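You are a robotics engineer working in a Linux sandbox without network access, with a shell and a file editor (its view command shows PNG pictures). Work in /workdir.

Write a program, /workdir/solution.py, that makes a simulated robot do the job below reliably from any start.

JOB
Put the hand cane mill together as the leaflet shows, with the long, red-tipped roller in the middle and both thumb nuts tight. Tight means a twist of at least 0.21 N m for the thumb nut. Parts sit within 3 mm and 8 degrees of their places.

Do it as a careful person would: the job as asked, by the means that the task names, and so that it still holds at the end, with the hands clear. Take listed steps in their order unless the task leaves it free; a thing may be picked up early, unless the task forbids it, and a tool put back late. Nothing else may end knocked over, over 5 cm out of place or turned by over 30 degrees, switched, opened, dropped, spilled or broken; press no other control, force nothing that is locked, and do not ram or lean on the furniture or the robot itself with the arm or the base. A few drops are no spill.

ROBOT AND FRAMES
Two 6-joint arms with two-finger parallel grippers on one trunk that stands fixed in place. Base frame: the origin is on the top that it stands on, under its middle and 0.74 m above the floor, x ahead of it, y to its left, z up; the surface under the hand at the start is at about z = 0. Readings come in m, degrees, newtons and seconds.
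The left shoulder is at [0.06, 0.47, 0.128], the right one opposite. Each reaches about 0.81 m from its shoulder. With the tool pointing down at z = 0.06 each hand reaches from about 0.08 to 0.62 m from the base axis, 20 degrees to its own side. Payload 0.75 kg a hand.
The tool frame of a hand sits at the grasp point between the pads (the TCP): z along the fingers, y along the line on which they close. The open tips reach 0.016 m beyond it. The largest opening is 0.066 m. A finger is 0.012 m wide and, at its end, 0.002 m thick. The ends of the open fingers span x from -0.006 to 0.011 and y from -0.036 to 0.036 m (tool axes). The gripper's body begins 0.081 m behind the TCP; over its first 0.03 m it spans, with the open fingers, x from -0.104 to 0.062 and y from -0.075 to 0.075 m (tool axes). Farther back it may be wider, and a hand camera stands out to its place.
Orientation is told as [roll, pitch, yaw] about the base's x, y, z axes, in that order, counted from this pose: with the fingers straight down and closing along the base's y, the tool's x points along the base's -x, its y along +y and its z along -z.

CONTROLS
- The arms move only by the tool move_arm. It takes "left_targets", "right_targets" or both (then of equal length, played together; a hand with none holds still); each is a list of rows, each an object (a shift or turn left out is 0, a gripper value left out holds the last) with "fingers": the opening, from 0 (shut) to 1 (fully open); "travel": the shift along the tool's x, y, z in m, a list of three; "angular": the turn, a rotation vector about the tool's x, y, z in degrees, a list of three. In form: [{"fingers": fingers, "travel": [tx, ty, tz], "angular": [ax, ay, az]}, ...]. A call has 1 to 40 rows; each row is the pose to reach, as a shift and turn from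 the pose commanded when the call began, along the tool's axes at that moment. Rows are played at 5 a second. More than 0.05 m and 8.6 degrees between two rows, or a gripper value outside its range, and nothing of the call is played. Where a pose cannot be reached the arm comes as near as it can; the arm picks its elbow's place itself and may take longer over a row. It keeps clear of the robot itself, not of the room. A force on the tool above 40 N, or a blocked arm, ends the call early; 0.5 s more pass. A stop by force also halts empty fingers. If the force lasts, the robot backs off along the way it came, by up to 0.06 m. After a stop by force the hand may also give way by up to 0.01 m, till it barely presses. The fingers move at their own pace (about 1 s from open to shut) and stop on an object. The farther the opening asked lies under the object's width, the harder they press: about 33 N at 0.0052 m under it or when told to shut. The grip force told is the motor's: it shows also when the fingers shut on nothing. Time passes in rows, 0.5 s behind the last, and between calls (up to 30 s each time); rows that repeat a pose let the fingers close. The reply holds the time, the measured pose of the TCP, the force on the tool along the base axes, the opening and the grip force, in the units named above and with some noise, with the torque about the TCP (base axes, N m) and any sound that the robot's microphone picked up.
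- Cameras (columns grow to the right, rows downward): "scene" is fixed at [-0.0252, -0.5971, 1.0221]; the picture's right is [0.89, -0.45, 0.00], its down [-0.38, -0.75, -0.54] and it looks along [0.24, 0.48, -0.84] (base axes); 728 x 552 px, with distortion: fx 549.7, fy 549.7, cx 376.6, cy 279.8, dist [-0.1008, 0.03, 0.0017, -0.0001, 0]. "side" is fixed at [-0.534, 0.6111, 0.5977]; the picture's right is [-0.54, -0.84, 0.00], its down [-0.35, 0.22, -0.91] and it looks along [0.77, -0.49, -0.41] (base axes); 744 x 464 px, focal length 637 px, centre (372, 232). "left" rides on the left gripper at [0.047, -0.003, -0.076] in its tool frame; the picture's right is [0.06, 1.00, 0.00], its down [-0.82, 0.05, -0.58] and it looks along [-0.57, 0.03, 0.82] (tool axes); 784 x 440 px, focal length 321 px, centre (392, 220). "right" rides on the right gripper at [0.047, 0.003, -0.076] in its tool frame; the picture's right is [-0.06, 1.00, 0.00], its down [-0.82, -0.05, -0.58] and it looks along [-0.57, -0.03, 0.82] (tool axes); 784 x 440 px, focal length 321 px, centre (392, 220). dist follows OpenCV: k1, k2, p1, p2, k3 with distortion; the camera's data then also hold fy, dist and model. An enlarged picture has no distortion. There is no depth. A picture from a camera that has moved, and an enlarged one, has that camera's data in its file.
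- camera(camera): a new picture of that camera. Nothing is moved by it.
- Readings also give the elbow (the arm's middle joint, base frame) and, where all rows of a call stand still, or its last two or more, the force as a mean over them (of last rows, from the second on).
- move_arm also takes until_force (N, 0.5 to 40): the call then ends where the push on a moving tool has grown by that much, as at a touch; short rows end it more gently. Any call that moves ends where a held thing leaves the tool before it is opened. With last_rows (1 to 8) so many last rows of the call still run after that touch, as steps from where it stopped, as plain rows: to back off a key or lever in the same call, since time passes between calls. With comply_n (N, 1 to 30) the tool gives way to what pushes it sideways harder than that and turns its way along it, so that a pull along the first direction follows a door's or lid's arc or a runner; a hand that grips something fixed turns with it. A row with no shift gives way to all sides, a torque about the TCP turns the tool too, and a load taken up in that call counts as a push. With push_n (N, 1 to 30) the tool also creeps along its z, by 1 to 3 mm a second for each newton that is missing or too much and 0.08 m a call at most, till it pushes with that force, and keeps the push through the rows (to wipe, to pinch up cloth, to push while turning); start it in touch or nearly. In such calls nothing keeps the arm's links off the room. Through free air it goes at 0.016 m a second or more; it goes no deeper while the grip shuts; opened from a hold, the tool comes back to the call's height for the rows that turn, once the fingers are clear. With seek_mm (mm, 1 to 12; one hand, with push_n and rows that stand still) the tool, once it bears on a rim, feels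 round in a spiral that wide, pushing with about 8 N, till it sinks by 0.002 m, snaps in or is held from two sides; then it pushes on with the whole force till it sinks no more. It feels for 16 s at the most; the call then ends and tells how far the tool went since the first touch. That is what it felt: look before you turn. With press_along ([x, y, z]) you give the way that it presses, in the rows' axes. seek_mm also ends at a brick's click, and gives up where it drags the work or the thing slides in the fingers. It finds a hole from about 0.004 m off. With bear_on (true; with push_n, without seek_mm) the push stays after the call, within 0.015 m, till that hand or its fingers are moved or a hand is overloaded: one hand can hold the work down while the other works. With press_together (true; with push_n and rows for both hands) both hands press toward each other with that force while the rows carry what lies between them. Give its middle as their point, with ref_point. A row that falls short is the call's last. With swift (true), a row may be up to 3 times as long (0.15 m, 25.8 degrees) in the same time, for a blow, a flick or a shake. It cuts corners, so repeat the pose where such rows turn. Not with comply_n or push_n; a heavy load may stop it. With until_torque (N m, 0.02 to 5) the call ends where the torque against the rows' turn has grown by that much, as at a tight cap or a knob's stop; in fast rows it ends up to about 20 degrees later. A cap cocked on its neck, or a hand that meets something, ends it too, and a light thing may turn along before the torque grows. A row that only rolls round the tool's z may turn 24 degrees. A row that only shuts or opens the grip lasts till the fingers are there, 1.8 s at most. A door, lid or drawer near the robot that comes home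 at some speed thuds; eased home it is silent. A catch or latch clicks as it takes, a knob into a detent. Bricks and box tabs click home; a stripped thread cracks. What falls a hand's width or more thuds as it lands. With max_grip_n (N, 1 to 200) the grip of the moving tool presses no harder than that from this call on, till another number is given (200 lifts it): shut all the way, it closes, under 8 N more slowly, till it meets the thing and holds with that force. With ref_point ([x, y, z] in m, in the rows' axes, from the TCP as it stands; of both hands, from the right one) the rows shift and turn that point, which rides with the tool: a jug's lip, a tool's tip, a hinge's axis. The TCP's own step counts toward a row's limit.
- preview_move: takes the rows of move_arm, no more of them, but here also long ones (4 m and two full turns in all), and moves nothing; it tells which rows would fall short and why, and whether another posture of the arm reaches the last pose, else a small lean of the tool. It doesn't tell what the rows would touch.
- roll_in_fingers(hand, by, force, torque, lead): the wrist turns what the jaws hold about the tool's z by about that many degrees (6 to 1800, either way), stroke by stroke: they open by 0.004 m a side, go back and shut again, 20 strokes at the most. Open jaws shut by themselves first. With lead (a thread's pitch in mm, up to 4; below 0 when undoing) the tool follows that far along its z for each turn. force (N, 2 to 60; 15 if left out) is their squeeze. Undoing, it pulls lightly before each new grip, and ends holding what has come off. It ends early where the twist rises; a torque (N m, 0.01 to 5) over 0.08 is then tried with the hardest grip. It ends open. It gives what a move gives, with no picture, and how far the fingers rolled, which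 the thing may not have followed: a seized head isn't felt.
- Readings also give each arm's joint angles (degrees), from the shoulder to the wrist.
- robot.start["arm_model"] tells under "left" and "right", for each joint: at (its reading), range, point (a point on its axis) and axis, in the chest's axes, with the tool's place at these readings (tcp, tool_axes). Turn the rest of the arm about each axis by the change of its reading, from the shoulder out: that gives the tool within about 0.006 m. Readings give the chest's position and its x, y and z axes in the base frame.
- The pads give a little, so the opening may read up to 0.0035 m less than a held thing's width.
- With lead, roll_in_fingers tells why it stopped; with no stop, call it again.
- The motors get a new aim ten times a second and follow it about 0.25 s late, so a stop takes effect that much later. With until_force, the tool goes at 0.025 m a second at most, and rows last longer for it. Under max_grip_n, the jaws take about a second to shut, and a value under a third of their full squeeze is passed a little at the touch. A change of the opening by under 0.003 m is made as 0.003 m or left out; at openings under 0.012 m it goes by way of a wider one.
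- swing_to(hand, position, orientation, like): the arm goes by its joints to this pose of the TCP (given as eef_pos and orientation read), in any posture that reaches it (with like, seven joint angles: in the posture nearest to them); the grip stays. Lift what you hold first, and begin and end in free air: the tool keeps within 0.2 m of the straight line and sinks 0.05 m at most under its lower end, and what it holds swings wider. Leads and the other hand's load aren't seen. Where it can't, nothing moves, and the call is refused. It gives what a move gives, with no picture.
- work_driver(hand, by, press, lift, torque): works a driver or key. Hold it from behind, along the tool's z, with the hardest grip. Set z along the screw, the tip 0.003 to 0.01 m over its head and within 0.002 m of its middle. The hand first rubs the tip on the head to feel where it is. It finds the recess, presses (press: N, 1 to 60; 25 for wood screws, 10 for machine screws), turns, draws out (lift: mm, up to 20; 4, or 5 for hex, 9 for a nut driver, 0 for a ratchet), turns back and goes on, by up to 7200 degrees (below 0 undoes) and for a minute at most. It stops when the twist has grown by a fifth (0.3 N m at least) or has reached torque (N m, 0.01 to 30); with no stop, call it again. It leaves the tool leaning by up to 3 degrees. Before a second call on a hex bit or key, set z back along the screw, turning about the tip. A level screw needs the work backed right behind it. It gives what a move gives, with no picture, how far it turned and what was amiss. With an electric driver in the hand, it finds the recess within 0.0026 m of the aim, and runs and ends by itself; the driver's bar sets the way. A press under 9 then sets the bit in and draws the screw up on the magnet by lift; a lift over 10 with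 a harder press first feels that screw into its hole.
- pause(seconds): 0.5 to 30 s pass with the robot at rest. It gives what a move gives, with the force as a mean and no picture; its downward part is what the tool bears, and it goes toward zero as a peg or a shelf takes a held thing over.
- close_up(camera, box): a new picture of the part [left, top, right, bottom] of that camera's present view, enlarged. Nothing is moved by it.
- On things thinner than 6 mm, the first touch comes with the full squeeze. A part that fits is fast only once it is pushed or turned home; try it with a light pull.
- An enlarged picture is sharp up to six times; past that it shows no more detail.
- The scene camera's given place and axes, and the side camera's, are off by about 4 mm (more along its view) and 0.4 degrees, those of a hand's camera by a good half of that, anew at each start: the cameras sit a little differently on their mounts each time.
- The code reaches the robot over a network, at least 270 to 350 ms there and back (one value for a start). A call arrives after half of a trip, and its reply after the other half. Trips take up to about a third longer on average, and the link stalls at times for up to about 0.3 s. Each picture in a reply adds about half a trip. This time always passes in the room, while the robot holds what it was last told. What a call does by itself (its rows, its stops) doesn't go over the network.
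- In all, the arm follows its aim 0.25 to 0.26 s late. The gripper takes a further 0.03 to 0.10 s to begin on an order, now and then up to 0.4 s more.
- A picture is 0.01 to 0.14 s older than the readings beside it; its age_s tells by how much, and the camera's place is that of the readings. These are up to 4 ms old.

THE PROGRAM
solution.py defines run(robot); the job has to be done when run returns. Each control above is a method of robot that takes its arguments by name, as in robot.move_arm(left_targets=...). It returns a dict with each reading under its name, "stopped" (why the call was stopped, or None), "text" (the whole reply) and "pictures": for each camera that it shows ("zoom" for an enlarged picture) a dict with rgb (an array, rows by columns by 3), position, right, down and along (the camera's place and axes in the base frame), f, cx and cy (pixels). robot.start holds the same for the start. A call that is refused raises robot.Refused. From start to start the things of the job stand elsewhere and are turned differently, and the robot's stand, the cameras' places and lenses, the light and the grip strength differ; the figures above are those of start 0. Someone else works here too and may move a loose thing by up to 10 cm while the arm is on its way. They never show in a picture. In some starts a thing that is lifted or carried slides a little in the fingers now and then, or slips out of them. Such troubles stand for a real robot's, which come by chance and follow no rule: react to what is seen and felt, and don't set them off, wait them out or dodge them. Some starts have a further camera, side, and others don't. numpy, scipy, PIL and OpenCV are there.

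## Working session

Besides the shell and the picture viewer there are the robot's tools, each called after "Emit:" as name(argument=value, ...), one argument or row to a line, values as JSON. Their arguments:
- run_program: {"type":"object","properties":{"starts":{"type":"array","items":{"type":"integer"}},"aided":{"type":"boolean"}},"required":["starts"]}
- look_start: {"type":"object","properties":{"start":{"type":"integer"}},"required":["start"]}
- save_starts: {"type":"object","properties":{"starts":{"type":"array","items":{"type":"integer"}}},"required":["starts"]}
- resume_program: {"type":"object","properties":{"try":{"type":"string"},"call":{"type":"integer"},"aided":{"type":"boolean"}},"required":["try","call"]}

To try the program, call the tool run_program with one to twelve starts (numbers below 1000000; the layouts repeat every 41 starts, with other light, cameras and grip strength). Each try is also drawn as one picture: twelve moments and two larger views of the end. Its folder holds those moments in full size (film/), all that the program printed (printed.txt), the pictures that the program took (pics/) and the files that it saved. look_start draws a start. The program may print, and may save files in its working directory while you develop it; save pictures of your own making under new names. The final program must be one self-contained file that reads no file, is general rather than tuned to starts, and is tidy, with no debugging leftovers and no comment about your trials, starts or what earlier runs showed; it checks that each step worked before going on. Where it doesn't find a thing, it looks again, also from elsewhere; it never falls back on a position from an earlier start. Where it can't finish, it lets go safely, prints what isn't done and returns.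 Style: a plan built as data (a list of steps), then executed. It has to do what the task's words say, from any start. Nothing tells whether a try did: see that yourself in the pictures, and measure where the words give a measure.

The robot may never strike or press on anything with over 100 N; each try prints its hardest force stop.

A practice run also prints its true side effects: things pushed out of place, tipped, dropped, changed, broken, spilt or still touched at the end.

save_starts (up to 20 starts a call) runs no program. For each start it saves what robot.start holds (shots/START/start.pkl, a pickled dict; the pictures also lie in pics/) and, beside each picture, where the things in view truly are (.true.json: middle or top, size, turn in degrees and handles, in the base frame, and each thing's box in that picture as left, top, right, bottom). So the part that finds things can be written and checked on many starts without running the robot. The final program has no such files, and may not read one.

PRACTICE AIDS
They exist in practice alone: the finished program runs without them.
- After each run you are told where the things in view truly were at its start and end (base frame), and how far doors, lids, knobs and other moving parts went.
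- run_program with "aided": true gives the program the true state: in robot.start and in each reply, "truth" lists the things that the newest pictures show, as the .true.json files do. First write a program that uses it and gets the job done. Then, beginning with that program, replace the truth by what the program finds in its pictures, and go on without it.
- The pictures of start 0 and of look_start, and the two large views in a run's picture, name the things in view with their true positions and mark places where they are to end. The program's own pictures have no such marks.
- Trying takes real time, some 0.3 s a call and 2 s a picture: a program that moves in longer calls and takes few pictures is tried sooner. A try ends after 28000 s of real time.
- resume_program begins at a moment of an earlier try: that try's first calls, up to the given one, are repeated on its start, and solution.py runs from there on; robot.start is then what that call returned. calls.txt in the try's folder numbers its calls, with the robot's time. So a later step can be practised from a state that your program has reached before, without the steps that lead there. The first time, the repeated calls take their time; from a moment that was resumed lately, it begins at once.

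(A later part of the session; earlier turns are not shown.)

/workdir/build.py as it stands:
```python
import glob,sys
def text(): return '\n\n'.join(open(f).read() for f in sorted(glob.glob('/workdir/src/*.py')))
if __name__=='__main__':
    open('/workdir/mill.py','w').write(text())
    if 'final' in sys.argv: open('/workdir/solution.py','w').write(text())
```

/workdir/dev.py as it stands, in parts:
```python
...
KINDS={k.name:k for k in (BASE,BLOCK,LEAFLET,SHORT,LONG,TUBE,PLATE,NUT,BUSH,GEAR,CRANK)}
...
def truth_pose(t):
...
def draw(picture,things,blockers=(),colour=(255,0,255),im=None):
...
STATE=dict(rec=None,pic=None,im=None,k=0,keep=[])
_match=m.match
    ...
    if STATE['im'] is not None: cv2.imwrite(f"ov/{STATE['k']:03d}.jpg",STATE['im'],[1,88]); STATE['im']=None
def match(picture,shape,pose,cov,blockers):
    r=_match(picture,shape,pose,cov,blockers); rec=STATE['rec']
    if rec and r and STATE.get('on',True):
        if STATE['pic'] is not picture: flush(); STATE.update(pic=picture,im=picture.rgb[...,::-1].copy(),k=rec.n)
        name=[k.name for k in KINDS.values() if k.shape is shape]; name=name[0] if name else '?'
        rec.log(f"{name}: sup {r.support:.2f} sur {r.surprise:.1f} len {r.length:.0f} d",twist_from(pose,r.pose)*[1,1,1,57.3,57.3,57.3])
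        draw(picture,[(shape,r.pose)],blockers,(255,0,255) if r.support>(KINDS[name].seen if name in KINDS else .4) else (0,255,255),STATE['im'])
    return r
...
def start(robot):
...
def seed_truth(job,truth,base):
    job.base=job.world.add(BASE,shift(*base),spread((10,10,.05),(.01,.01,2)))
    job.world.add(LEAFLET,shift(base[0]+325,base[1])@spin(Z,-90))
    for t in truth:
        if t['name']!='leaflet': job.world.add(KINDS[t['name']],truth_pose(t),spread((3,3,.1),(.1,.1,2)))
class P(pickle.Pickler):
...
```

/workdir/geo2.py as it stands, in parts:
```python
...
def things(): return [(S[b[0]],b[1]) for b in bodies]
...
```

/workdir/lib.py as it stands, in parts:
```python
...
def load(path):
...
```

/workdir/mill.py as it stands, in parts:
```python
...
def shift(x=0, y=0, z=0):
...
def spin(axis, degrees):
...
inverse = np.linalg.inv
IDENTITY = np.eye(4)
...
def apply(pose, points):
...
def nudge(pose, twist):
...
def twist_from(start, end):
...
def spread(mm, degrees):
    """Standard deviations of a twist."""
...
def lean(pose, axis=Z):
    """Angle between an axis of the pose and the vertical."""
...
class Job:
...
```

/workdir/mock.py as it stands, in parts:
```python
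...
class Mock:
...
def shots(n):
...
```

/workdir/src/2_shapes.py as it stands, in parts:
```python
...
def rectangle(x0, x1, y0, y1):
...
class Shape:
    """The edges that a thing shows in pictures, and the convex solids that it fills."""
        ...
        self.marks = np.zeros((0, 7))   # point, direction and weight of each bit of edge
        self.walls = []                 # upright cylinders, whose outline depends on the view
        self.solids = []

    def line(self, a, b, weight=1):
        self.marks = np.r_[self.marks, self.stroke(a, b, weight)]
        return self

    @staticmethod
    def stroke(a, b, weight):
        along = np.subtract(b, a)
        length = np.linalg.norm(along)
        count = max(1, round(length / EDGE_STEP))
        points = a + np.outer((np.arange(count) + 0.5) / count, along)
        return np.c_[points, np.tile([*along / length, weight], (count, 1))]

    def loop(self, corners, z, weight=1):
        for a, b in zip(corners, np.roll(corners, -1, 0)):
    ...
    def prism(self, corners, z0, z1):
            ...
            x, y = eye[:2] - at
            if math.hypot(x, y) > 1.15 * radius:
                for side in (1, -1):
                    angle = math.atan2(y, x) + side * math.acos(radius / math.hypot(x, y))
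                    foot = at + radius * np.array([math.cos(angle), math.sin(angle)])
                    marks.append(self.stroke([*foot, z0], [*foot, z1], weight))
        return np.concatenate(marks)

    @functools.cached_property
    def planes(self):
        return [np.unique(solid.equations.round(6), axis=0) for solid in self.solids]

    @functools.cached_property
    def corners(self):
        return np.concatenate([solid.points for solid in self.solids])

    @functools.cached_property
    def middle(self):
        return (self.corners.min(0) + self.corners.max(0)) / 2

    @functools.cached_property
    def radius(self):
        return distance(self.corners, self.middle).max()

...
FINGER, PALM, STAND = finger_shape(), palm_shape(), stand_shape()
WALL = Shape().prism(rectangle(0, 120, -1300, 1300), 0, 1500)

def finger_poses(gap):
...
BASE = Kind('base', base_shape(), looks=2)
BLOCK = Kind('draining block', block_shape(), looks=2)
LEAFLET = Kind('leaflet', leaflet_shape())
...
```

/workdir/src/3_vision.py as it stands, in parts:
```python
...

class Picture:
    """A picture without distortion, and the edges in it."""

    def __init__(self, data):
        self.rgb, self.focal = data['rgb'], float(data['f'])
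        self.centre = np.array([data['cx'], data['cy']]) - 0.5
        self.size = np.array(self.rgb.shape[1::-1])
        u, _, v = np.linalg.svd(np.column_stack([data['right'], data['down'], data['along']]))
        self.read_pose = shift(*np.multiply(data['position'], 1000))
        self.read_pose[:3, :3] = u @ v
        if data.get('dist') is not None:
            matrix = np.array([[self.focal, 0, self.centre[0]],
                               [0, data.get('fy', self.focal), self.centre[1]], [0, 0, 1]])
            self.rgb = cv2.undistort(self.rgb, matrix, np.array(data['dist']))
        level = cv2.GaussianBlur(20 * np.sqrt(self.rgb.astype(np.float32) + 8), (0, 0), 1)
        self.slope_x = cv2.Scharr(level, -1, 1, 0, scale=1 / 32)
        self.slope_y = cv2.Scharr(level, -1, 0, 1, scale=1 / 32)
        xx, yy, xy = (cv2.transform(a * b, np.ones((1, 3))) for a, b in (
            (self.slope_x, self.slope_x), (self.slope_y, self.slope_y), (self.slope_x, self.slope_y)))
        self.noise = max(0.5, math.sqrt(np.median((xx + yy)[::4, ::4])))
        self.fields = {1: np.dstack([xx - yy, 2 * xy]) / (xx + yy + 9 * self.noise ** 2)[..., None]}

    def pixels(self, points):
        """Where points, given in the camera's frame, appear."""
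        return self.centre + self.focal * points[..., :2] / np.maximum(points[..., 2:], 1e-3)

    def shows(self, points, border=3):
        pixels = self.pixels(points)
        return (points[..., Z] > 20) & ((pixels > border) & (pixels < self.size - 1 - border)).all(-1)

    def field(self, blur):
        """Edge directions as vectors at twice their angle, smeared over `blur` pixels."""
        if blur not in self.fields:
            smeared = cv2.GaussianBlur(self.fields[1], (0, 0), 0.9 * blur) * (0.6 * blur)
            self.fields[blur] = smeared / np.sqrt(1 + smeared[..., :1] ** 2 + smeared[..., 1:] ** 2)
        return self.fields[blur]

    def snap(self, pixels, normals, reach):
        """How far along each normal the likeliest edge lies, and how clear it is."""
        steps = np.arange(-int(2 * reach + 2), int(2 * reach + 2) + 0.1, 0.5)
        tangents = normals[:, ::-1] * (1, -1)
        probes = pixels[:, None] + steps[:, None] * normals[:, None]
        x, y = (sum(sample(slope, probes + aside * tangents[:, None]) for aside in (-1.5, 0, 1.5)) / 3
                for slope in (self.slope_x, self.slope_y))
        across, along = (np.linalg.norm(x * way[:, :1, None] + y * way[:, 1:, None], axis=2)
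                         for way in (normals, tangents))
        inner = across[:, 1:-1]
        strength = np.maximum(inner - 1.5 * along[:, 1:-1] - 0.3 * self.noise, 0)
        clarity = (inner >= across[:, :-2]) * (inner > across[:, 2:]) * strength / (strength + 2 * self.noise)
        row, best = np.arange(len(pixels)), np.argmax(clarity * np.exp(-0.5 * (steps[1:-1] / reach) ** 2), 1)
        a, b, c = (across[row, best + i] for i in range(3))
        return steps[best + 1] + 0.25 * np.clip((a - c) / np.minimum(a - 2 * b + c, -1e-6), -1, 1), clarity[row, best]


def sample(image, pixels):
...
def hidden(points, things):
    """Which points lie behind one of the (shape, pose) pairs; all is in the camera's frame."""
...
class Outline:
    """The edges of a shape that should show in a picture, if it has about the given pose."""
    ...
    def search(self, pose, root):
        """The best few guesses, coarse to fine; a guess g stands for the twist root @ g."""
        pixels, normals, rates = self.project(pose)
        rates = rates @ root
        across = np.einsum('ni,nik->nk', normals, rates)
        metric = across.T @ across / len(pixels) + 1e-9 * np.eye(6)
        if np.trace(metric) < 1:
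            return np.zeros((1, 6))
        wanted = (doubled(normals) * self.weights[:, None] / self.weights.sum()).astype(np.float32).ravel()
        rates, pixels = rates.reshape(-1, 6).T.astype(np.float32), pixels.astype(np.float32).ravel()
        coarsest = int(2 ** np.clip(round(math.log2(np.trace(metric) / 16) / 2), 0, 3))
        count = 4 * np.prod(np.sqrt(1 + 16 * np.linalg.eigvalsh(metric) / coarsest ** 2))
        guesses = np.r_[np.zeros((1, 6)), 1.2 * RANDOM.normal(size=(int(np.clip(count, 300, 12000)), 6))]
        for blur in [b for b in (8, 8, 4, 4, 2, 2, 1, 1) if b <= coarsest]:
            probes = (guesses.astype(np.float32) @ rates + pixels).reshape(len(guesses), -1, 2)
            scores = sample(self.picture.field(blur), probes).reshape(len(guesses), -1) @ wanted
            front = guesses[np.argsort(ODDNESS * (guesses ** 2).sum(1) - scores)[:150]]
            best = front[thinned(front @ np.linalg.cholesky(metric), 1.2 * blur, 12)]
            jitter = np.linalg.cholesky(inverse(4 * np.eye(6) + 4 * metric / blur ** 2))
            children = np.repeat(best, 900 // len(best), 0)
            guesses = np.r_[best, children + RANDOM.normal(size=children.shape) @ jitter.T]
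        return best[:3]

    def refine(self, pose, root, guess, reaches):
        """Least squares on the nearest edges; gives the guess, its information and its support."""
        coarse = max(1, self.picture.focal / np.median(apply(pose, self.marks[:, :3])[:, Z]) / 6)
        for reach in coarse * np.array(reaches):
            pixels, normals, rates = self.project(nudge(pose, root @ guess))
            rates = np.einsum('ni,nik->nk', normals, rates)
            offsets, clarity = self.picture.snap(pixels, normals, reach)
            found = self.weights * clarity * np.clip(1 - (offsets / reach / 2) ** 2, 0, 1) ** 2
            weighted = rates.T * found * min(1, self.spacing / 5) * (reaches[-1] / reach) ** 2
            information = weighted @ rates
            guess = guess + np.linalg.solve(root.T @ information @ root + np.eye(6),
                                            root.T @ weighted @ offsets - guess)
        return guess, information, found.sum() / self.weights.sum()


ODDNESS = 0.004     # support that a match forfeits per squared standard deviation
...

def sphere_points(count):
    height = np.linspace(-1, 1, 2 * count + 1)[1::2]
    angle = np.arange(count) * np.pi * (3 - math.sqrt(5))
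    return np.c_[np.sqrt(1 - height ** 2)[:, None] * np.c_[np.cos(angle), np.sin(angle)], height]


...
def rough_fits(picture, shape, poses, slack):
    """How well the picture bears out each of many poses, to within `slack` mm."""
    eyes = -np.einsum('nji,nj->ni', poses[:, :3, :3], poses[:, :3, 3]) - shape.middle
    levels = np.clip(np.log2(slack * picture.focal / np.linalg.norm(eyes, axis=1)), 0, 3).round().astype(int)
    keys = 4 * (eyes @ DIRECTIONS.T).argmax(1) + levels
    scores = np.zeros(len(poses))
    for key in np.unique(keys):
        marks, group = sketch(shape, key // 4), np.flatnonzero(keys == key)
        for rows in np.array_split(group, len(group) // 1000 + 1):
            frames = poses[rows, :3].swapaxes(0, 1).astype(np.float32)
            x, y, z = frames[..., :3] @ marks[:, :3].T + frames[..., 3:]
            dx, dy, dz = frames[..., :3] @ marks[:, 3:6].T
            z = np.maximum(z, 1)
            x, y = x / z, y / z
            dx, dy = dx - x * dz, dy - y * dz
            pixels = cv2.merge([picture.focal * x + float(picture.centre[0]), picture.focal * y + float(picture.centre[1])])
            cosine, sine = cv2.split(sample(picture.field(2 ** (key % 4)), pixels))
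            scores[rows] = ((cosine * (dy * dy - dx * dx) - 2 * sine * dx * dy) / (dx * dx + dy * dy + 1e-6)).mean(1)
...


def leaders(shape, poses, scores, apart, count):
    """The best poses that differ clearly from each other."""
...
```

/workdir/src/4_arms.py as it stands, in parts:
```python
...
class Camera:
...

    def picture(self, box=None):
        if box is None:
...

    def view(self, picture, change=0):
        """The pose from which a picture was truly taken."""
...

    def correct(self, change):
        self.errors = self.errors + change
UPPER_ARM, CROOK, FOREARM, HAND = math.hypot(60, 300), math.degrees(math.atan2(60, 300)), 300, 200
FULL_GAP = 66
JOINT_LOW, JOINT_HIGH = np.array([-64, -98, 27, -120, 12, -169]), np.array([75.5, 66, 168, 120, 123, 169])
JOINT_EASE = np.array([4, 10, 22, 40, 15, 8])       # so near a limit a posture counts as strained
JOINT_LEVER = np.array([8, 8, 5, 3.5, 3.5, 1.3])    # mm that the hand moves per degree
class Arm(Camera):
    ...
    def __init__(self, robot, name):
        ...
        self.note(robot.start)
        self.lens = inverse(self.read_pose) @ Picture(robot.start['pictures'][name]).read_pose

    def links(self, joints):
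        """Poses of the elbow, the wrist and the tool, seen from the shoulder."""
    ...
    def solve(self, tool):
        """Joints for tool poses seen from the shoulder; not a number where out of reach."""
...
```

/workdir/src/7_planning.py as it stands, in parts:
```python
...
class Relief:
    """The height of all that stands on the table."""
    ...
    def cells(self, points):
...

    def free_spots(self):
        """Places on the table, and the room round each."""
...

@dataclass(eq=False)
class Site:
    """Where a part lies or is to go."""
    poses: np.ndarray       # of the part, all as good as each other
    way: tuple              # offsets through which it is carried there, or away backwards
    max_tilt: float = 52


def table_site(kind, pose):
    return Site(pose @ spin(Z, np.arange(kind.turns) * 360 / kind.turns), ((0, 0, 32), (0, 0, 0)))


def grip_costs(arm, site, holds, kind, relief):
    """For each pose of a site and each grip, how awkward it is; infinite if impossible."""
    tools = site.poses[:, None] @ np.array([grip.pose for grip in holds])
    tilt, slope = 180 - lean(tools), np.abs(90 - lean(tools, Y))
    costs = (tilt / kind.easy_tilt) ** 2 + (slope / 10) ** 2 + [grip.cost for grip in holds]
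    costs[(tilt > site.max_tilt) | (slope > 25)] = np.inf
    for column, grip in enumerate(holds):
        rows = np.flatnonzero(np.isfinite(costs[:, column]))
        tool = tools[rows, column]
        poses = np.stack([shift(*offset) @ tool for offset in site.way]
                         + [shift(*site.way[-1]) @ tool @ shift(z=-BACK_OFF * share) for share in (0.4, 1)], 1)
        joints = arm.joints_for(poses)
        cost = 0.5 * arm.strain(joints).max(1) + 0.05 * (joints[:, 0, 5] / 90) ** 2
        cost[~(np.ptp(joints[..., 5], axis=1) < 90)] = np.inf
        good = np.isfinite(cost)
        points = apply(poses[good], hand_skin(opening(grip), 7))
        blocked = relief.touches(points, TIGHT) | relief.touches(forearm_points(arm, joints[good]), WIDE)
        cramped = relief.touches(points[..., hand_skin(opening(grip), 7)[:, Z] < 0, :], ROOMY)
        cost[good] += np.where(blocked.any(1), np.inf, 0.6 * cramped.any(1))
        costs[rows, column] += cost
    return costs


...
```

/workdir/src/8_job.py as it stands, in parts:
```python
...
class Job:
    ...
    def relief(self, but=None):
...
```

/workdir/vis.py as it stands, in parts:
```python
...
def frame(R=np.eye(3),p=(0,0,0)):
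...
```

```bash
cd /workdir; cp -r src old/src_ctx3; python3 - <<'E'
p='src/3_vision.py'; s=open(p).read()
a=s.index("class Picture:"); b=s.index("    def snap(")
new='''class Picture:
    """A picture without distortion, and what is known of where it was taken."""

    def __init__(self, camera, data, blockers=()):
        self.camera, self.blockers = camera, list(blockers)     # (shape, pose) in the camera's frame
        self.rgb, self.focal = data['rgb'], float(data['f'])
        self.centre = np.array([data['cx'], data['cy']]) - 0.5
        self.size = np.array(self.rgb.shape[1::-1])
        self.read_pose = read_camera_pose(data)
        if data.get('dist') is not None:
            matrix = np.array([[self.focal, 0, self.centre[0]],
                               [0, data.get('fy', self.focal), self.centre[1]], [0, 0, 1]])
            self.rgb = cv2.undistort(self.rgb, matrix, np.array(data['dist']))

    @property
    def view(self):
        """The pose from which it was truly taken."""
        return self.camera.view(self.read_pose)

    def pixels(self, points):
        """Where points, given in the camera's frame, appear."""
        return self.centre + self.focal * points[..., :2] / np.maximum(points[..., 2:], 1e-3)

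    def shows(self, points, border=3):
        pixels = self.pixels(points)
        return (points[..., Z] > 20) & ((pixels > border) & (pixels < self.size - 1 - border)).all(-1)


def read_camera_pose(data):
    u, _, v = np.linalg.svd(np.column_stack([data['right'], data['down'], data['along']]))
    pose = shift(*np.multiply(data['position'], 1000))
    pose[:3, :3] = u @ v
    return pose


@functools.lru_cache(maxsize=2)
class Edges:
    """The edges in a picture."""

    def __init__(self, picture):
        level = cv2.GaussianBlur(20 * np.sqrt(picture.rgb.astype(np.float32) + 8), (0, 0), 1)
        self.slope_x = cv2.Scharr(level, -1, 1, 0, scale=1 / 32)
        self.slope_y = cv2.Scharr(level, -1, 0, 1, scale=1 / 32)
        xx, yy, xy = (cv2.transform(a * b, np.ones((1, 3))) for a, b in (
            (self.slope_x, self.slope_x), (self.slope_y, self.slope_y), (self.slope_x, self.slope_y)))
        self.noise = max(0.5, math.sqrt(np.median((xx + yy)[::4, ::4])))
        self.fields = {1: np.dstack([xx - yy, 2 * xy]) / (xx + yy + 9 * self.noise ** 2)[..., None]}

    def field(self, blur):
        """Edge directions as vectors at twice their angle, smeared over `blur` pixels."""
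        if blur not in self.fields:
            smeared = cv2.GaussianBlur(self.fields[1], (0, 0), 0.9 * blur) * (0.6 * blur)
            self.fields[blur] = smeared / np.sqrt(1 + smeared[..., :1] ** 2 + smeared[..., 1:] ** 2)
        return self.fields[blur]

'''
s=s[:a]+new+s[b:]
s=s.replace("sample(self.picture.field(blur), probes)","sample(Edges(self.picture).field(blur), probes)").replace("self.picture.snap(","Edges(self.picture).snap(").replace("sample(picture.field(2 ** (key % 4)), pixels)","sample(Edges(picture).field(2 ** (key % 4)), pixels)")
open(p,'w').write(s)

p='src/4_arms.py'; s=open(p).read()
a=s.index("    def picture(self, box=None):"); b=s.index("    def correct(self, change):")
s=s[:a]+'''    def picture(self, arms, box=None):
        """A new picture, or an enlarged part of one, in which these arms may stand in the way."""
        if box is None:
            data = self.robot.camera(camera=self.name)['pictures'][self.name]
        else:
            data = self.robot.close_up(camera=self.name, box=[float(v) for v in box])['pictures']['zoom']
        back = inverse(self.view(read_camera_pose(data)))
        return Picture(self, data, [(shape, back @ pose) for arm in arms for shape, pose in arm.solids(arm is self)])

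    def view(self, read_pose, change=0):
        """Where the camera truly is when its pose reads so."""
        return nudge(read_pose, self.errors + change)

    def view_rates(self, read_pose):
        view = self.view(read_pose)
        return np.column_stack([twist_from(view, self.view(read_pose, change)) / 1e-5
                                for change in 1e-5 * np.eye(len(self.errors))])

'''+s[b:]
s=s.replace("Picture(robot.start['pictures'][name]).read_pose","read_camera_pose(robot.start['pictures'][name])")
a=s.index("    def view(self, picture, change=0):"); b=s.index("    @staticmethod\n    def strain")
s=s[:a]+'''    def view(self, read_pose, change=0):
        errors = self.errors + change
        joints = self.solve(inverse(self.shoulder) @ read_pose @ inverse(self.lens))
        tool = nudge(self.shoulder, errors[6:12]) @ self.links(joints + errors[:6])[-1]
        return tool @ nudge(self.lens, errors[12:])

    def solids(self, own_view=False):
        """The (shape, pose) of its fingers, of what they hold and, but for its own view, of the rest."""
        tool = self.pose
        solids = [(FINGER, tool @ pose) for pose in finger_poses(self.gap)]
        if self.load:
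            solids.append((self.load.kind.shape, tool @ self.load.in_hand))
        if not own_view:
            forearm = self.foot @ self.links(self.joints)[0]
            upper_arm = forearm @ spin(Y, CROOK - self.joints[2]) @ shift(-UPPER_ARM)
            solids += [(PALM, tool), (LIMB, forearm), (LIMB, upper_arm)]
        return solids

'''+s[b:]
open(p,'w').write(s)

p='src/2_shapes.py'; s=open(p).read()
s=s.replace("WALL = Shape()","LIMB = Shape().prism(rectangle(-35, 330, -55, 55), -40, 40)\nWALL = Shape()")
open(p,'w').write(s)
E
cat > src/5_world.py <<'E'
# ---------------------------------------------------------------- what is known

ON_TABLE = spread((3, 3, 0.1), (0.1, 0.1, 3))
IN_HAND = spread((2.5, 1, 3), (1.2, 3, 3))     # in the tool's axes


class Thing:
    def __init__(self, kind, pose):
        self.kind, self.pose = kind, pose
        self.in_hand = None     # its pose in the tool's frame, while it is held
        self.clarity = 0        # the support with which it was last seen there
        self.fitted = False
        self.misses = 0         # pictures in a row that should have shown it and did not

    def correct(self, change):
        self.pose = nudge(self.pose, change)


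class World:
    """A Kalman filter over the errors of arms and cameras and the poses of things."""

    def __init__(self, cameras):
        self.covariance, self.slots, self.things = np.zeros((0, 0)), {}, []
        for camera in cameras:
            self.doubt(camera, camera.doubt)

    def scratch(self):
        """A copy in which guesses can be tried out."""
        other = World([])
        other.covariance, other.slots, other.things = self.covariance.copy(), dict(self.slots), self.things
        return other

    def doubt(self, member, deviations):
        """Sets aside how sure the filter was of a camera or thing."""
        if member not in self.slots:
            self.slots[member] = slice(len(self.covariance), len(self.covariance) + len(deviations))
            self.covariance = block_diag(self.covariance, np.eye(len(deviations)))
        slot = self.slots[member]
        self.covariance[slot], self.covariance[:, slot] = 0, 0
        self.covariance[slot, slot] = np.diag(deviations ** 2)

    def add(self, thing, deviations=ON_TABLE):
        self.things.append(thing)
        self.doubt(thing, deviations)
        return thing

    def of_kind(self, kind):
        return [thing for thing in self.things if thing.kind is kind]

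    def solids(self, but=None):
        """The (shape, pose) of all that is not in a hand."""
        return [(STAND, IDENTITY)] + [(thing.kind.shape, thing.pose) for thing in self.things
                                      if thing is not but and thing.in_hand is None]

    def blockers(self, picture, but=None):
        back = inverse(picture.view)
        return [(shape, back @ pose) for shape, pose in self.solids(but)] + picture.blockers

    def expect(self, picture, thing):
        """A thing's pose in the camera's frame, its rates of change and its covariance."""
        view = picture.view
        axes, carry = np.kron(np.eye(2), view[:3, :3].T), np.eye(6)
        carry[:3, 3:] = np.cross(thing.pose[:3, 3] - view[:3, 3], np.eye(3))
        rates = np.zeros((6, len(self.covariance)))
        rates[:, self.slots[picture.camera]] = -axes @ carry @ picture.view_rates
        rates[:, self.slots[thing]] = axes
        noise = carry @ np.diag(spread(0.15, 0.04) ** 2) @ carry.T + np.diag(spread(0.1, 0.15) ** 2)
        return inverse(view) @ thing.pose, rates, rates @ self.covariance @ rates.T + axes @ noise @ axes.T

    def observe(self, picture, thing, turns=(0,), alone=False):
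        """Matches a thing, trying these turns about its axis, and learns from a sound match.

        With `alone` it learns about that thing only.
        """
        pose, rates, covariance = self.expect(picture, thing)
        blockers = self.blockers(picture, thing)
        tries = [(match(picture, thing.kind, pose @ spin(Z, turn), covariance, blockers), turn) for turn in turns]
        found, turn = max(tries, key=lambda pair: pair[0].merit)
        if found.sound:
            thing.pose, thing.misses = thing.pose @ spin(Z, turn), 0
            gain = self.covariance @ rates.T @ inverse(covariance)
            if alone:
                gain *= np.isin(np.arange(len(gain)), np.r_[self.slots[thing]])[:, None]
            after = inverse(inverse(covariance) + found.information)
            self.covariance -= gain @ (covariance - after) @ gain.T
            change = gain @ twist_from(pose @ spin(Z, turn), found.pose)
            for member in [thing] if alone else self.slots:
                member.correct(change[self.slots[member]])
        return found

    def prominence(self, picture, thing):
        """Pixels of edge that a thing should show."""
        pose = inverse(picture.view) @ thing.pose
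        if not picture.shows(apply(pose, thing.kind.shape.corners)).any():
            return 0
        return Outline(picture, thing.kind.shape, pose, self.blockers(picture, thing), 40).length

    def learn(self, picture, but=None):
        """Takes the things in a picture as landmarks, and notes those that are not there."""
        slot = self.slots[picture.camera]
        self.covariance[slot, slot] += np.diag((0.005 * picture.camera.doubt) ** 2)
        sizes = {thing: self.prominence(picture, thing) for thing in self.things
                 if thing.in_hand is None and thing is not but and thing.kind not in (LEAFLET, BLOCK)}
        for thing in sorted(sizes, key=lambda thing: (thing.kind is not BASE, -sizes[thing]))[:6]:
            if sizes[thing] > 80:
                found = self.observe(picture, thing)
                thing.misses += found.length > 150 and found.support < 0.5 * thing.kind.seen

    def measure_load(self, picture):
        """Measures how a held part sits in the fingers, which it may have slid in."""
        arm = picture.camera
        part, tool = arm.load, inverse(arm.mount)
        shape, axes = part.kind.shape, np.kron(np.eye(2), tool[:3, :3])
        blockers = [blocker for blocker in self.blockers(picture) if blocker is not picture.blockers[LOAD]]

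        def fit(pose):
            return match(picture, part.kind, pose, axes @ np.diag(IN_HAND ** 2) @ axes.T, blockers)

        found = fit(tool @ part.in_hand)
        if not found.sound or found.support < 0.8 * part.clarity:
            far = min(48, shape.radius)
            x, z, angle = np.mgrid[-far:far:2, -12:far / 2:2, -45:46:2.5].reshape(3, -1)
            poses = tool @ shift(x, 0, z + 11) @ spin(Y, angle) @ shift(z=-11) @ part.in_hand
            for other in map(fit, leaders(shape, poses, rough_fits(picture, shape, poses, 1.5), 5, 6)):
                if other.sound and other.support > found.support + 0.08:
                    found = other
        if found.sound:
            picture.blockers[LOAD], part.clarity = (shape, found.pose), found.support
            self.learn(picture)
            part.in_hand = arm.mount @ found.pose
        return found.sound
E
python3 - <<'E'
p='/workdir/src/3_vision.py'; s=open(p).read()
a=s.index("@dataclass\nclass Match:"); b=s.index("def sphere_points")
s=s[:a]+'''@dataclass
class Match:
    kind: Kind
    pose: np.ndarray                # in the camera's frame
    information: np.ndarray = None
    support: float = 0              # share of the expected edges that are there
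    surprise: float = 0             # standard deviations from what was expected
    length: float = 0               # pixels of expected edge

    @property
    def merit(self):
        return self.support - ODDNESS * self.surprise ** 2

    @property
    def sound(self):
        return self.support >= self.kind.seen and self.surprise < 4.5 and self.length > 50


def match(picture, kind, pose, covariance, blockers):
    """Fits a thing that is expected at a pose in the camera's frame."""
    root = np.linalg.cholesky(covariance + 1e-10 * np.eye(6))
    outline = Outline(picture, kind.shape, pose, blockers, 160)
    if len(outline.marks) < 12:
        return Match(kind, pose)
    fits = [outline.refine(pose, root, guess, (1.5, 1, 0.8)) for guess in outline.search(pose, root)]
    guess = max(fits, key=lambda fit: fit[2] - ODDNESS * fit[0] @ fit[0])[0]
    outline = Outline(picture, kind.shape, nudge(pose, root @ guess), blockers, 320)
    if len(outline.marks) < 12:
        return Match(kind, pose)
    guess, information, support = outline.refine(pose, root, guess, (1.5, 1.2, 1, 0.8, 0.8))
    return Match(kind, nudge(pose, root @ guess), information, support, np.linalg.norm(guess), outline.length)


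'''+s[b:]
s=s.replace('''    def pixels(self, points):''','''    @functools.cached_property
    def view_rates(self):
        """How that pose changes with each of the camera's errors."""
        view = self.view
        return np.column_stack([twist_from(view, self.camera.view(self.read_pose, change)) / 1e-5
                                for change in 1e-5 * np.eye(len(self.camera.errors))])

    def pixels(self, points):''')
open(p,'w').write(s)
p='/workdir/src/4_arms.py'; s=open(p).read()
a=s.index("    def view_rates(self, read_pose):"); b=s.index("    def correct(self, change):")
s=s[:a]+s[b:]
s=s.replace("""        back = inverse(self.view(read_camera_pose(data)))
        return Picture(self, data, [(shape, back @ pose) for arm in arms for shape, pose in arm.solids(arm is self)])
""","""        back = inverse(self.view(read_camera_pose(data)))
        arms = sorted(arms, key=lambda arm: arm is not self)
        return Picture(self, data, [(shape, back @ pose) for arm in arms for shape, pose in arm.solids(arm is self)])
""")
s=s.replace("FULL_GAP = 66\n","FULL_GAP = 66\nLOAD = 2    # where in an arm's solids the held part stands\n")
open(p,'w').write(s)
E
cat > src/6_search.py <<'E'
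# ---------------------------------------------------------------- searching the table

TABLE = (-40, 760, -860, 860)   # the part of it that the arms can get at


class Raster:
    """All the ways in which a thing may lie on one of its sides in a region, and their scores."""

    def __init__(self, kind, rest, region, relief):
        self.kind, self.slack = kind, np.clip(kind.shape.radius / 16, 2.5, 9)
        size = np.linalg.norm(apply(rest, kind.shape.corners)[:, :2], axis=1).max()
        span = 360 if 1 < lean(rest) < 179 else 360 / kind.looks if kind.looks else 0
        count = int(math.radians(span) * size / (2 * self.slack)) + 1
        self.turns = spin(Z, span * (np.arange(count) / count - 0.5)) @ rest
        spots = np.mgrid[region[0]:region[1]:1.5 * self.slack, region[2]:region[3]:1.5 * self.slack].reshape(2, -1).T
        self.spots = np.c_[spots, relief.floor(spots)]
        self.spots = self.spots[np.isfinite(self.spots[:, Z])]
        self.middle = apply(rest, kind.shape.middle)[0] * (0, 0, 1)
        self.total = np.zeros((count, len(self.spots)), np.float32)
        self.views = np.zeros((count, len(self.spots)), np.uint8)

    def score(self, picture, blockers):
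        """Adds a picture's evidence, passing over the poses that earlier ones have ruled out."""
        back = inverse(picture.view)
        points = apply(back, self.spots + self.middle)
        seen = picture.shows(points, 12) & (np.linalg.norm(points, axis=1) < 1.6 * self.slack * picture.focal)
        seen[seen] = ~hidden(points[seen], blockers)
        for turn, total, views in zip(self.turns, self.total, self.views):
            rows = np.flatnonzero(seen & (total >= HOPELESS * (views - 1.0)))
            if len(rows):
                poses = back @ shift(*self.spots[rows].T) @ turn
                total[rows] += np.maximum(rough_fits(picture, self.kind.shape, poses, self.slack), 0)
                views[rows] += 1

    def guesses(self, count):
        scores = (self.total / (self.views + 0.7)).ravel()
        best = np.argsort(-scores)[:200 * count]
        turn, spot = np.unravel_index(best, self.total.shape)
        poses = shift(*self.spots[spot].T) @ self.turns[turn]
        return [Thing(self.kind, pose) for pose in leaders(self.kind.shape, poses, scores[best], 6 * self.slack, count)]

    @property
    def doubt(self):
        return spread((self.slack, self.slack, 0.3), (0.2, 0.2, 4))


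HOPELESS = 0.1      # mean rough fit under which a pose is given up


def candidates(world, pictures, rasters, count):
    """Things that the pictures may show, each with its support, the best first."""
    for picture in pictures:
        blockers = world.blockers(picture)
        for raster in rasters:
            raster.score(picture, blockers)
    trial, supports, chosen = world.scratch(), {}, {}
    for raster in rasters:
        for guess in raster.guesses(count(raster.kind)):
            trial.doubt(guess, raster.doubt)
            supports[guess] = []
            chosen[guess] = sorted(pictures, key=lambda picture: -world.prominence(picture, guess))[:4]
    for picture in pictures:
        for guess, found in supports.items():
            if picture in chosen[guess]:
                result = trial.observe(picture, guess, alone=True)
                if result.length > 50:
                    found.append(result.support)
    ranked = [(sum(found) / (len(found) + 0.15), guess) for guess, found in supports.items()]
    return sorted(ranked, key=lambda pair: pair[1].kind.seen - pair[0])
E
python3 - <<'E'
p='/workdir/src/7_planning.py'; s=open(p).read()
s=s.replace('''    def free_spots(self):''','''    def floor(self, spots):
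        """Height of the level ground at each spot; not a number where nothing could lie."""
        square = np.ones((9, 9), np.uint8)
        low = cv2.morphologyEx(self.height, cv2.MORPH_OPEN, square)
        height = low[tuple(self.cells(spots).T)]
        return np.where(height < 130, height, np.nan)

    def free_spots(self):''')
open(p,'w').write(s)
p='/workdir/dev.py'; s=open(p).read()
s=s.replace("def match(picture,shape,pose,cov,blockers):\n    r=_match(picture,shape,pose,cov,blockers); rec=STATE['rec']\n    if rec and r and","def match(picture,kind,pose,cov,blockers):\n    r=_match(picture,kind,pose,cov,blockers); rec=STATE['rec']; shape=kind.shape\n    if rec and r.length and")
s=s.replace("job.world.add(BASE,shift(*base),","job.world.add(Thing(BASE,shift(*base)),").replace("job.world.add(LEAFLET,shift(base[0]+325,base[1])@spin(Z,-90))","job.world.add(Thing(LEAFLET,shift(base[0]+325,base[1])@spin(Z,-90)))").replace("job.world.add(KINDS[t['name']],truth_pose(t),","job.world.add(Thing(KINDS[t['name']],truth_pose(t)),")
open(p,'w').write(s)
E
python3 build.py
cat > t1.py <<'E'
from mock import *
import sys
def base(n,kind=BASE):
    st,th=shots(n); rb=Mock(st); job=Job(rb); w=job.world; out=[]
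    for c in job.cameras:
        t0=time.time(); d=st['pictures'][c.name]; back=inverse(read_camera_pose(d))
        pic=Picture(c,d,[(s,back@p) for a in job.arms for s,p in a.solids()])
        r=Raster(kind,IDENTITY,(100,560,-450,450),Relief(w.solids()))
        res=candidates(w,[pic],[r],lambda k:4)
        out.append(' '.join(f"{s:.2f}({g.pose[0,3]:.0f},{g.pose[1,3]:.0f},{np.degrees(np.arctan2(g.pose[1,0],g.pose[0,0])):.0f})" for s,g in res[:2])+f' {time.time()-t0:.1f}s')
    b=[t for t in th if t['name']=='draining block'][0]
    print(n,np.round(np.array(b['centre'][:2])*1000-(125,315)),' | '.join(out),flush=True)
for n in range(int(sys.argv[1]),30,2): base(n)
E
python3 t1.py 0 > tmp/a.txt & python3 t1.py 1 > tmp/b.txt; wait; sort -n tmp/a.txt tmp/b.txt
```

```text
0 [300. -50.] 0.19(302,36,0) 0.14(424,266,0) 1.1s | 0.37(295,-48,0) 0.17(410,-140,-6) 1.0s
1 [286. -37.] 0.41(290,-71,0) 0.26(302,-72,19) 0.9s | 0.47(294,-56,-0) 0.45(343,-32,13) 1.0s
2 [274. 207.] 0.42(292,159,-0) 0.38(292,190,0) 0.5s | 0.44(301,155,0) 0.42(293,130,-0) 0.8s
3 [300. -50.] 0.44(293,-56,-0) 0.29(289,-4,6) 0.5s | 0.41(300,-72,-0) 0.41(292,-40,-0) 0.9s
4 [ 284. -179.] 0.09(424,-194,0) 0.08(424,-248,-13) 0.4s | 0.19(410,104,-32) 0.18(410,144,-6) 0.4s
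5 [330.  54.] 0.39(304,50,0) 0.38(305,22,-1) 0.6s | 0.23(370,-72,-45) 0.23(222,-207,-45) 0.6s
6 [300.   0.] 0.49(302,-2,-0) 0.49(302,16,-0) 0.6s | 0.17(424,-140,-45) 0.14(451,-166,-19) 0.4s
7 [311.  64.] 0.18(451,104,32) 0.18(424,144,19) 0.4s | 0.22(262,184,19) 0.17(100,292,58) 0.6s
8 [318. -24.] 0.47(294,-70,-0) 0.47(304,-50,0) 0.5s | 0.36(343,-4,0) 0.34(397,50,6) 0.4s
9 [310. 190.] 0.45(303,101,0) 0.44(302,143,-0) 0.4s | 0.37(303,156,0) 0.36(330,184,6) 0.4s
10 [ 300. -150.] 0.44(303,-155,0) 0.42(303,-128,1) 0.4s | 0.46(303,-153,-0) 0.42(313,-124,-0) 0.5s
11 [300.  50.] 0.17(289,158,-64) 0.17(330,184,51) 0.4s | 0.43(302,57,0) 0.34(316,104,0) 0.5s
12 [250.   0.] 0.42(249,-1,-0) 0.41(248,27,0) 0.4s | 0.39(261,8,-1) 0.36(410,-86,13) 0.3s
13 [200. -50.] 0.44(196,-57,-1) 0.43(198,-30,-0) 0.4s | 0.17(532,-288,-77) 0.17(356,9,32) 0.4s
14 [311.  51.] 0.43(302,31,-1) 0.43(300,59,0) 0.5s | 0.18(330,-140,13) 0.17(451,90,6) 0.5s
15 [302. -22.] 0.44(292,-30,-1) 0.44(299,3,0) 0.4s | 0.27(100,-248,-51) 0.27(100,-207,-51) 0.4s
16 [ 215. -172.] 0.47(205,-159,-0) 0.47(196,-154,-0) 0.5s | 0.33(289,-45,6) 0.27(289,-72,-13) 0.4s
17 [300. -50.] 0.43(302,-45,0) 0.40(303,-5,1) 0.4s | 0.44(303,-46,-0) 0.42(295,-67,-0) 0.5s
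18 [ 300. -150.] 0.49(302,-161,-0) 0.48(303,-140,-1) 0.5s | 0.19(208,441,77) 0.19(492,441,45) 0.3s
19 [300. -50.] 0.41(304,-54,-0) 0.40(304,-20,0) 0.4s | 0.41(302,-37,-0) 0.40(293,-63,-0) 0.5s
20 [250. -50.] 0.10(397,-153,0) 0.10(505,-140,13) 0.4s | 0.32(248,-45,0) 0.30(248,-86,0) 0.3s
21 [ 296. -178.] 0.44(291,-152,-0) 0.43(306,-141,-0) 0.5s | 0.21(370,-126,-26) 0.19(397,-86,-26) 0.4s
22 [262. -52.] 0.12(532,-207,13) 0.11(127,-153,45) 0.4s | 0.46(249,-99,0) 0.20(168,158,26) 0.4s
23 [275. -48.] 0.42(316,-89,1) 0.10(492,198,-6) 0.4s | 0.45(303,-46,0) 0.13(114,-328,-51) 0.5s
24 [332.  41.] 0.18(384,171,-90) 0.15(451,144,13) 0.3s | 0.36(289,63,0) 0.13(451,387,-6) 0.4s
25 [ 262. -167.] 0.47(301,-151,-0) 0.46(300,-132,0) 0.4s | 0.46(293,-143,0) 0.21(397,-274,-13) 0.4s
26 [274. -24.] 0.43(238,-5,-0) 0.42(240,-31,-1) 0.5s | 0.47(249,7,-0) 0.44(250,27,0) 0.5s
27 [288.  64.] 0.38(304,81,0) 0.37(302,38,-0) 0.3s | 0.43(292,35,0) 0.42(299,54,-0) 0.5s
28 [300.   0.] 0.46(295,1,-0) 0.45(292,20,0) 0.4s | 0.46(292,12,-0) 0.13(276,171,-84) 0.4s
29 [254.   6.] 0.41(290,8,0) 0.40(292,-20,-0) 0.5s | 0.36(289,-4,0) 0.20(410,-32,0) 0.3s
```

```bash
cd /workdir; python3 - <<'E'
from mock import *
st,th=shots(21); print([t for t in th if t['name']=='leaflet'])
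ims=[]
for n,c,pose in ((21,'scene',shift(633,-177)@spin(Z,[t for t in th if t['name']=='leaflet'][0]['yaw'])),(3,'scene',shift(621,-53)@spin(Z,-94)),(3,'side',shift(621,-53)@spin(Z,-94)),(3,'left',shift(621,-53)@spin(Z,-94))):
    st,th=shots(n); pic=Picture(None,st['pictures'][c]); im=draw(pic,[(LEAFLET.shape,inverse(pic.read_pose)@pose)]); ims.append(cv2.copyMakeBorder(im,0,560-im.shape[0],0,800-im.shape[1],0))
cv2.imwrite('tmp/v.jpg',np.vstack([np.hstack(ims[:2]),np.hstack(ims[2:])]))
E
```

```text
[{'name': 'leaflet', 'centre': [0.633, -0.177, 0.133], 'size': [0.42, 0.193, 0.265], 'yaw': -89.0, 'tilt': 0, 'foot_top_z': [0.0, 0.265], 'box': [24, 251, 371, 440]}]
```

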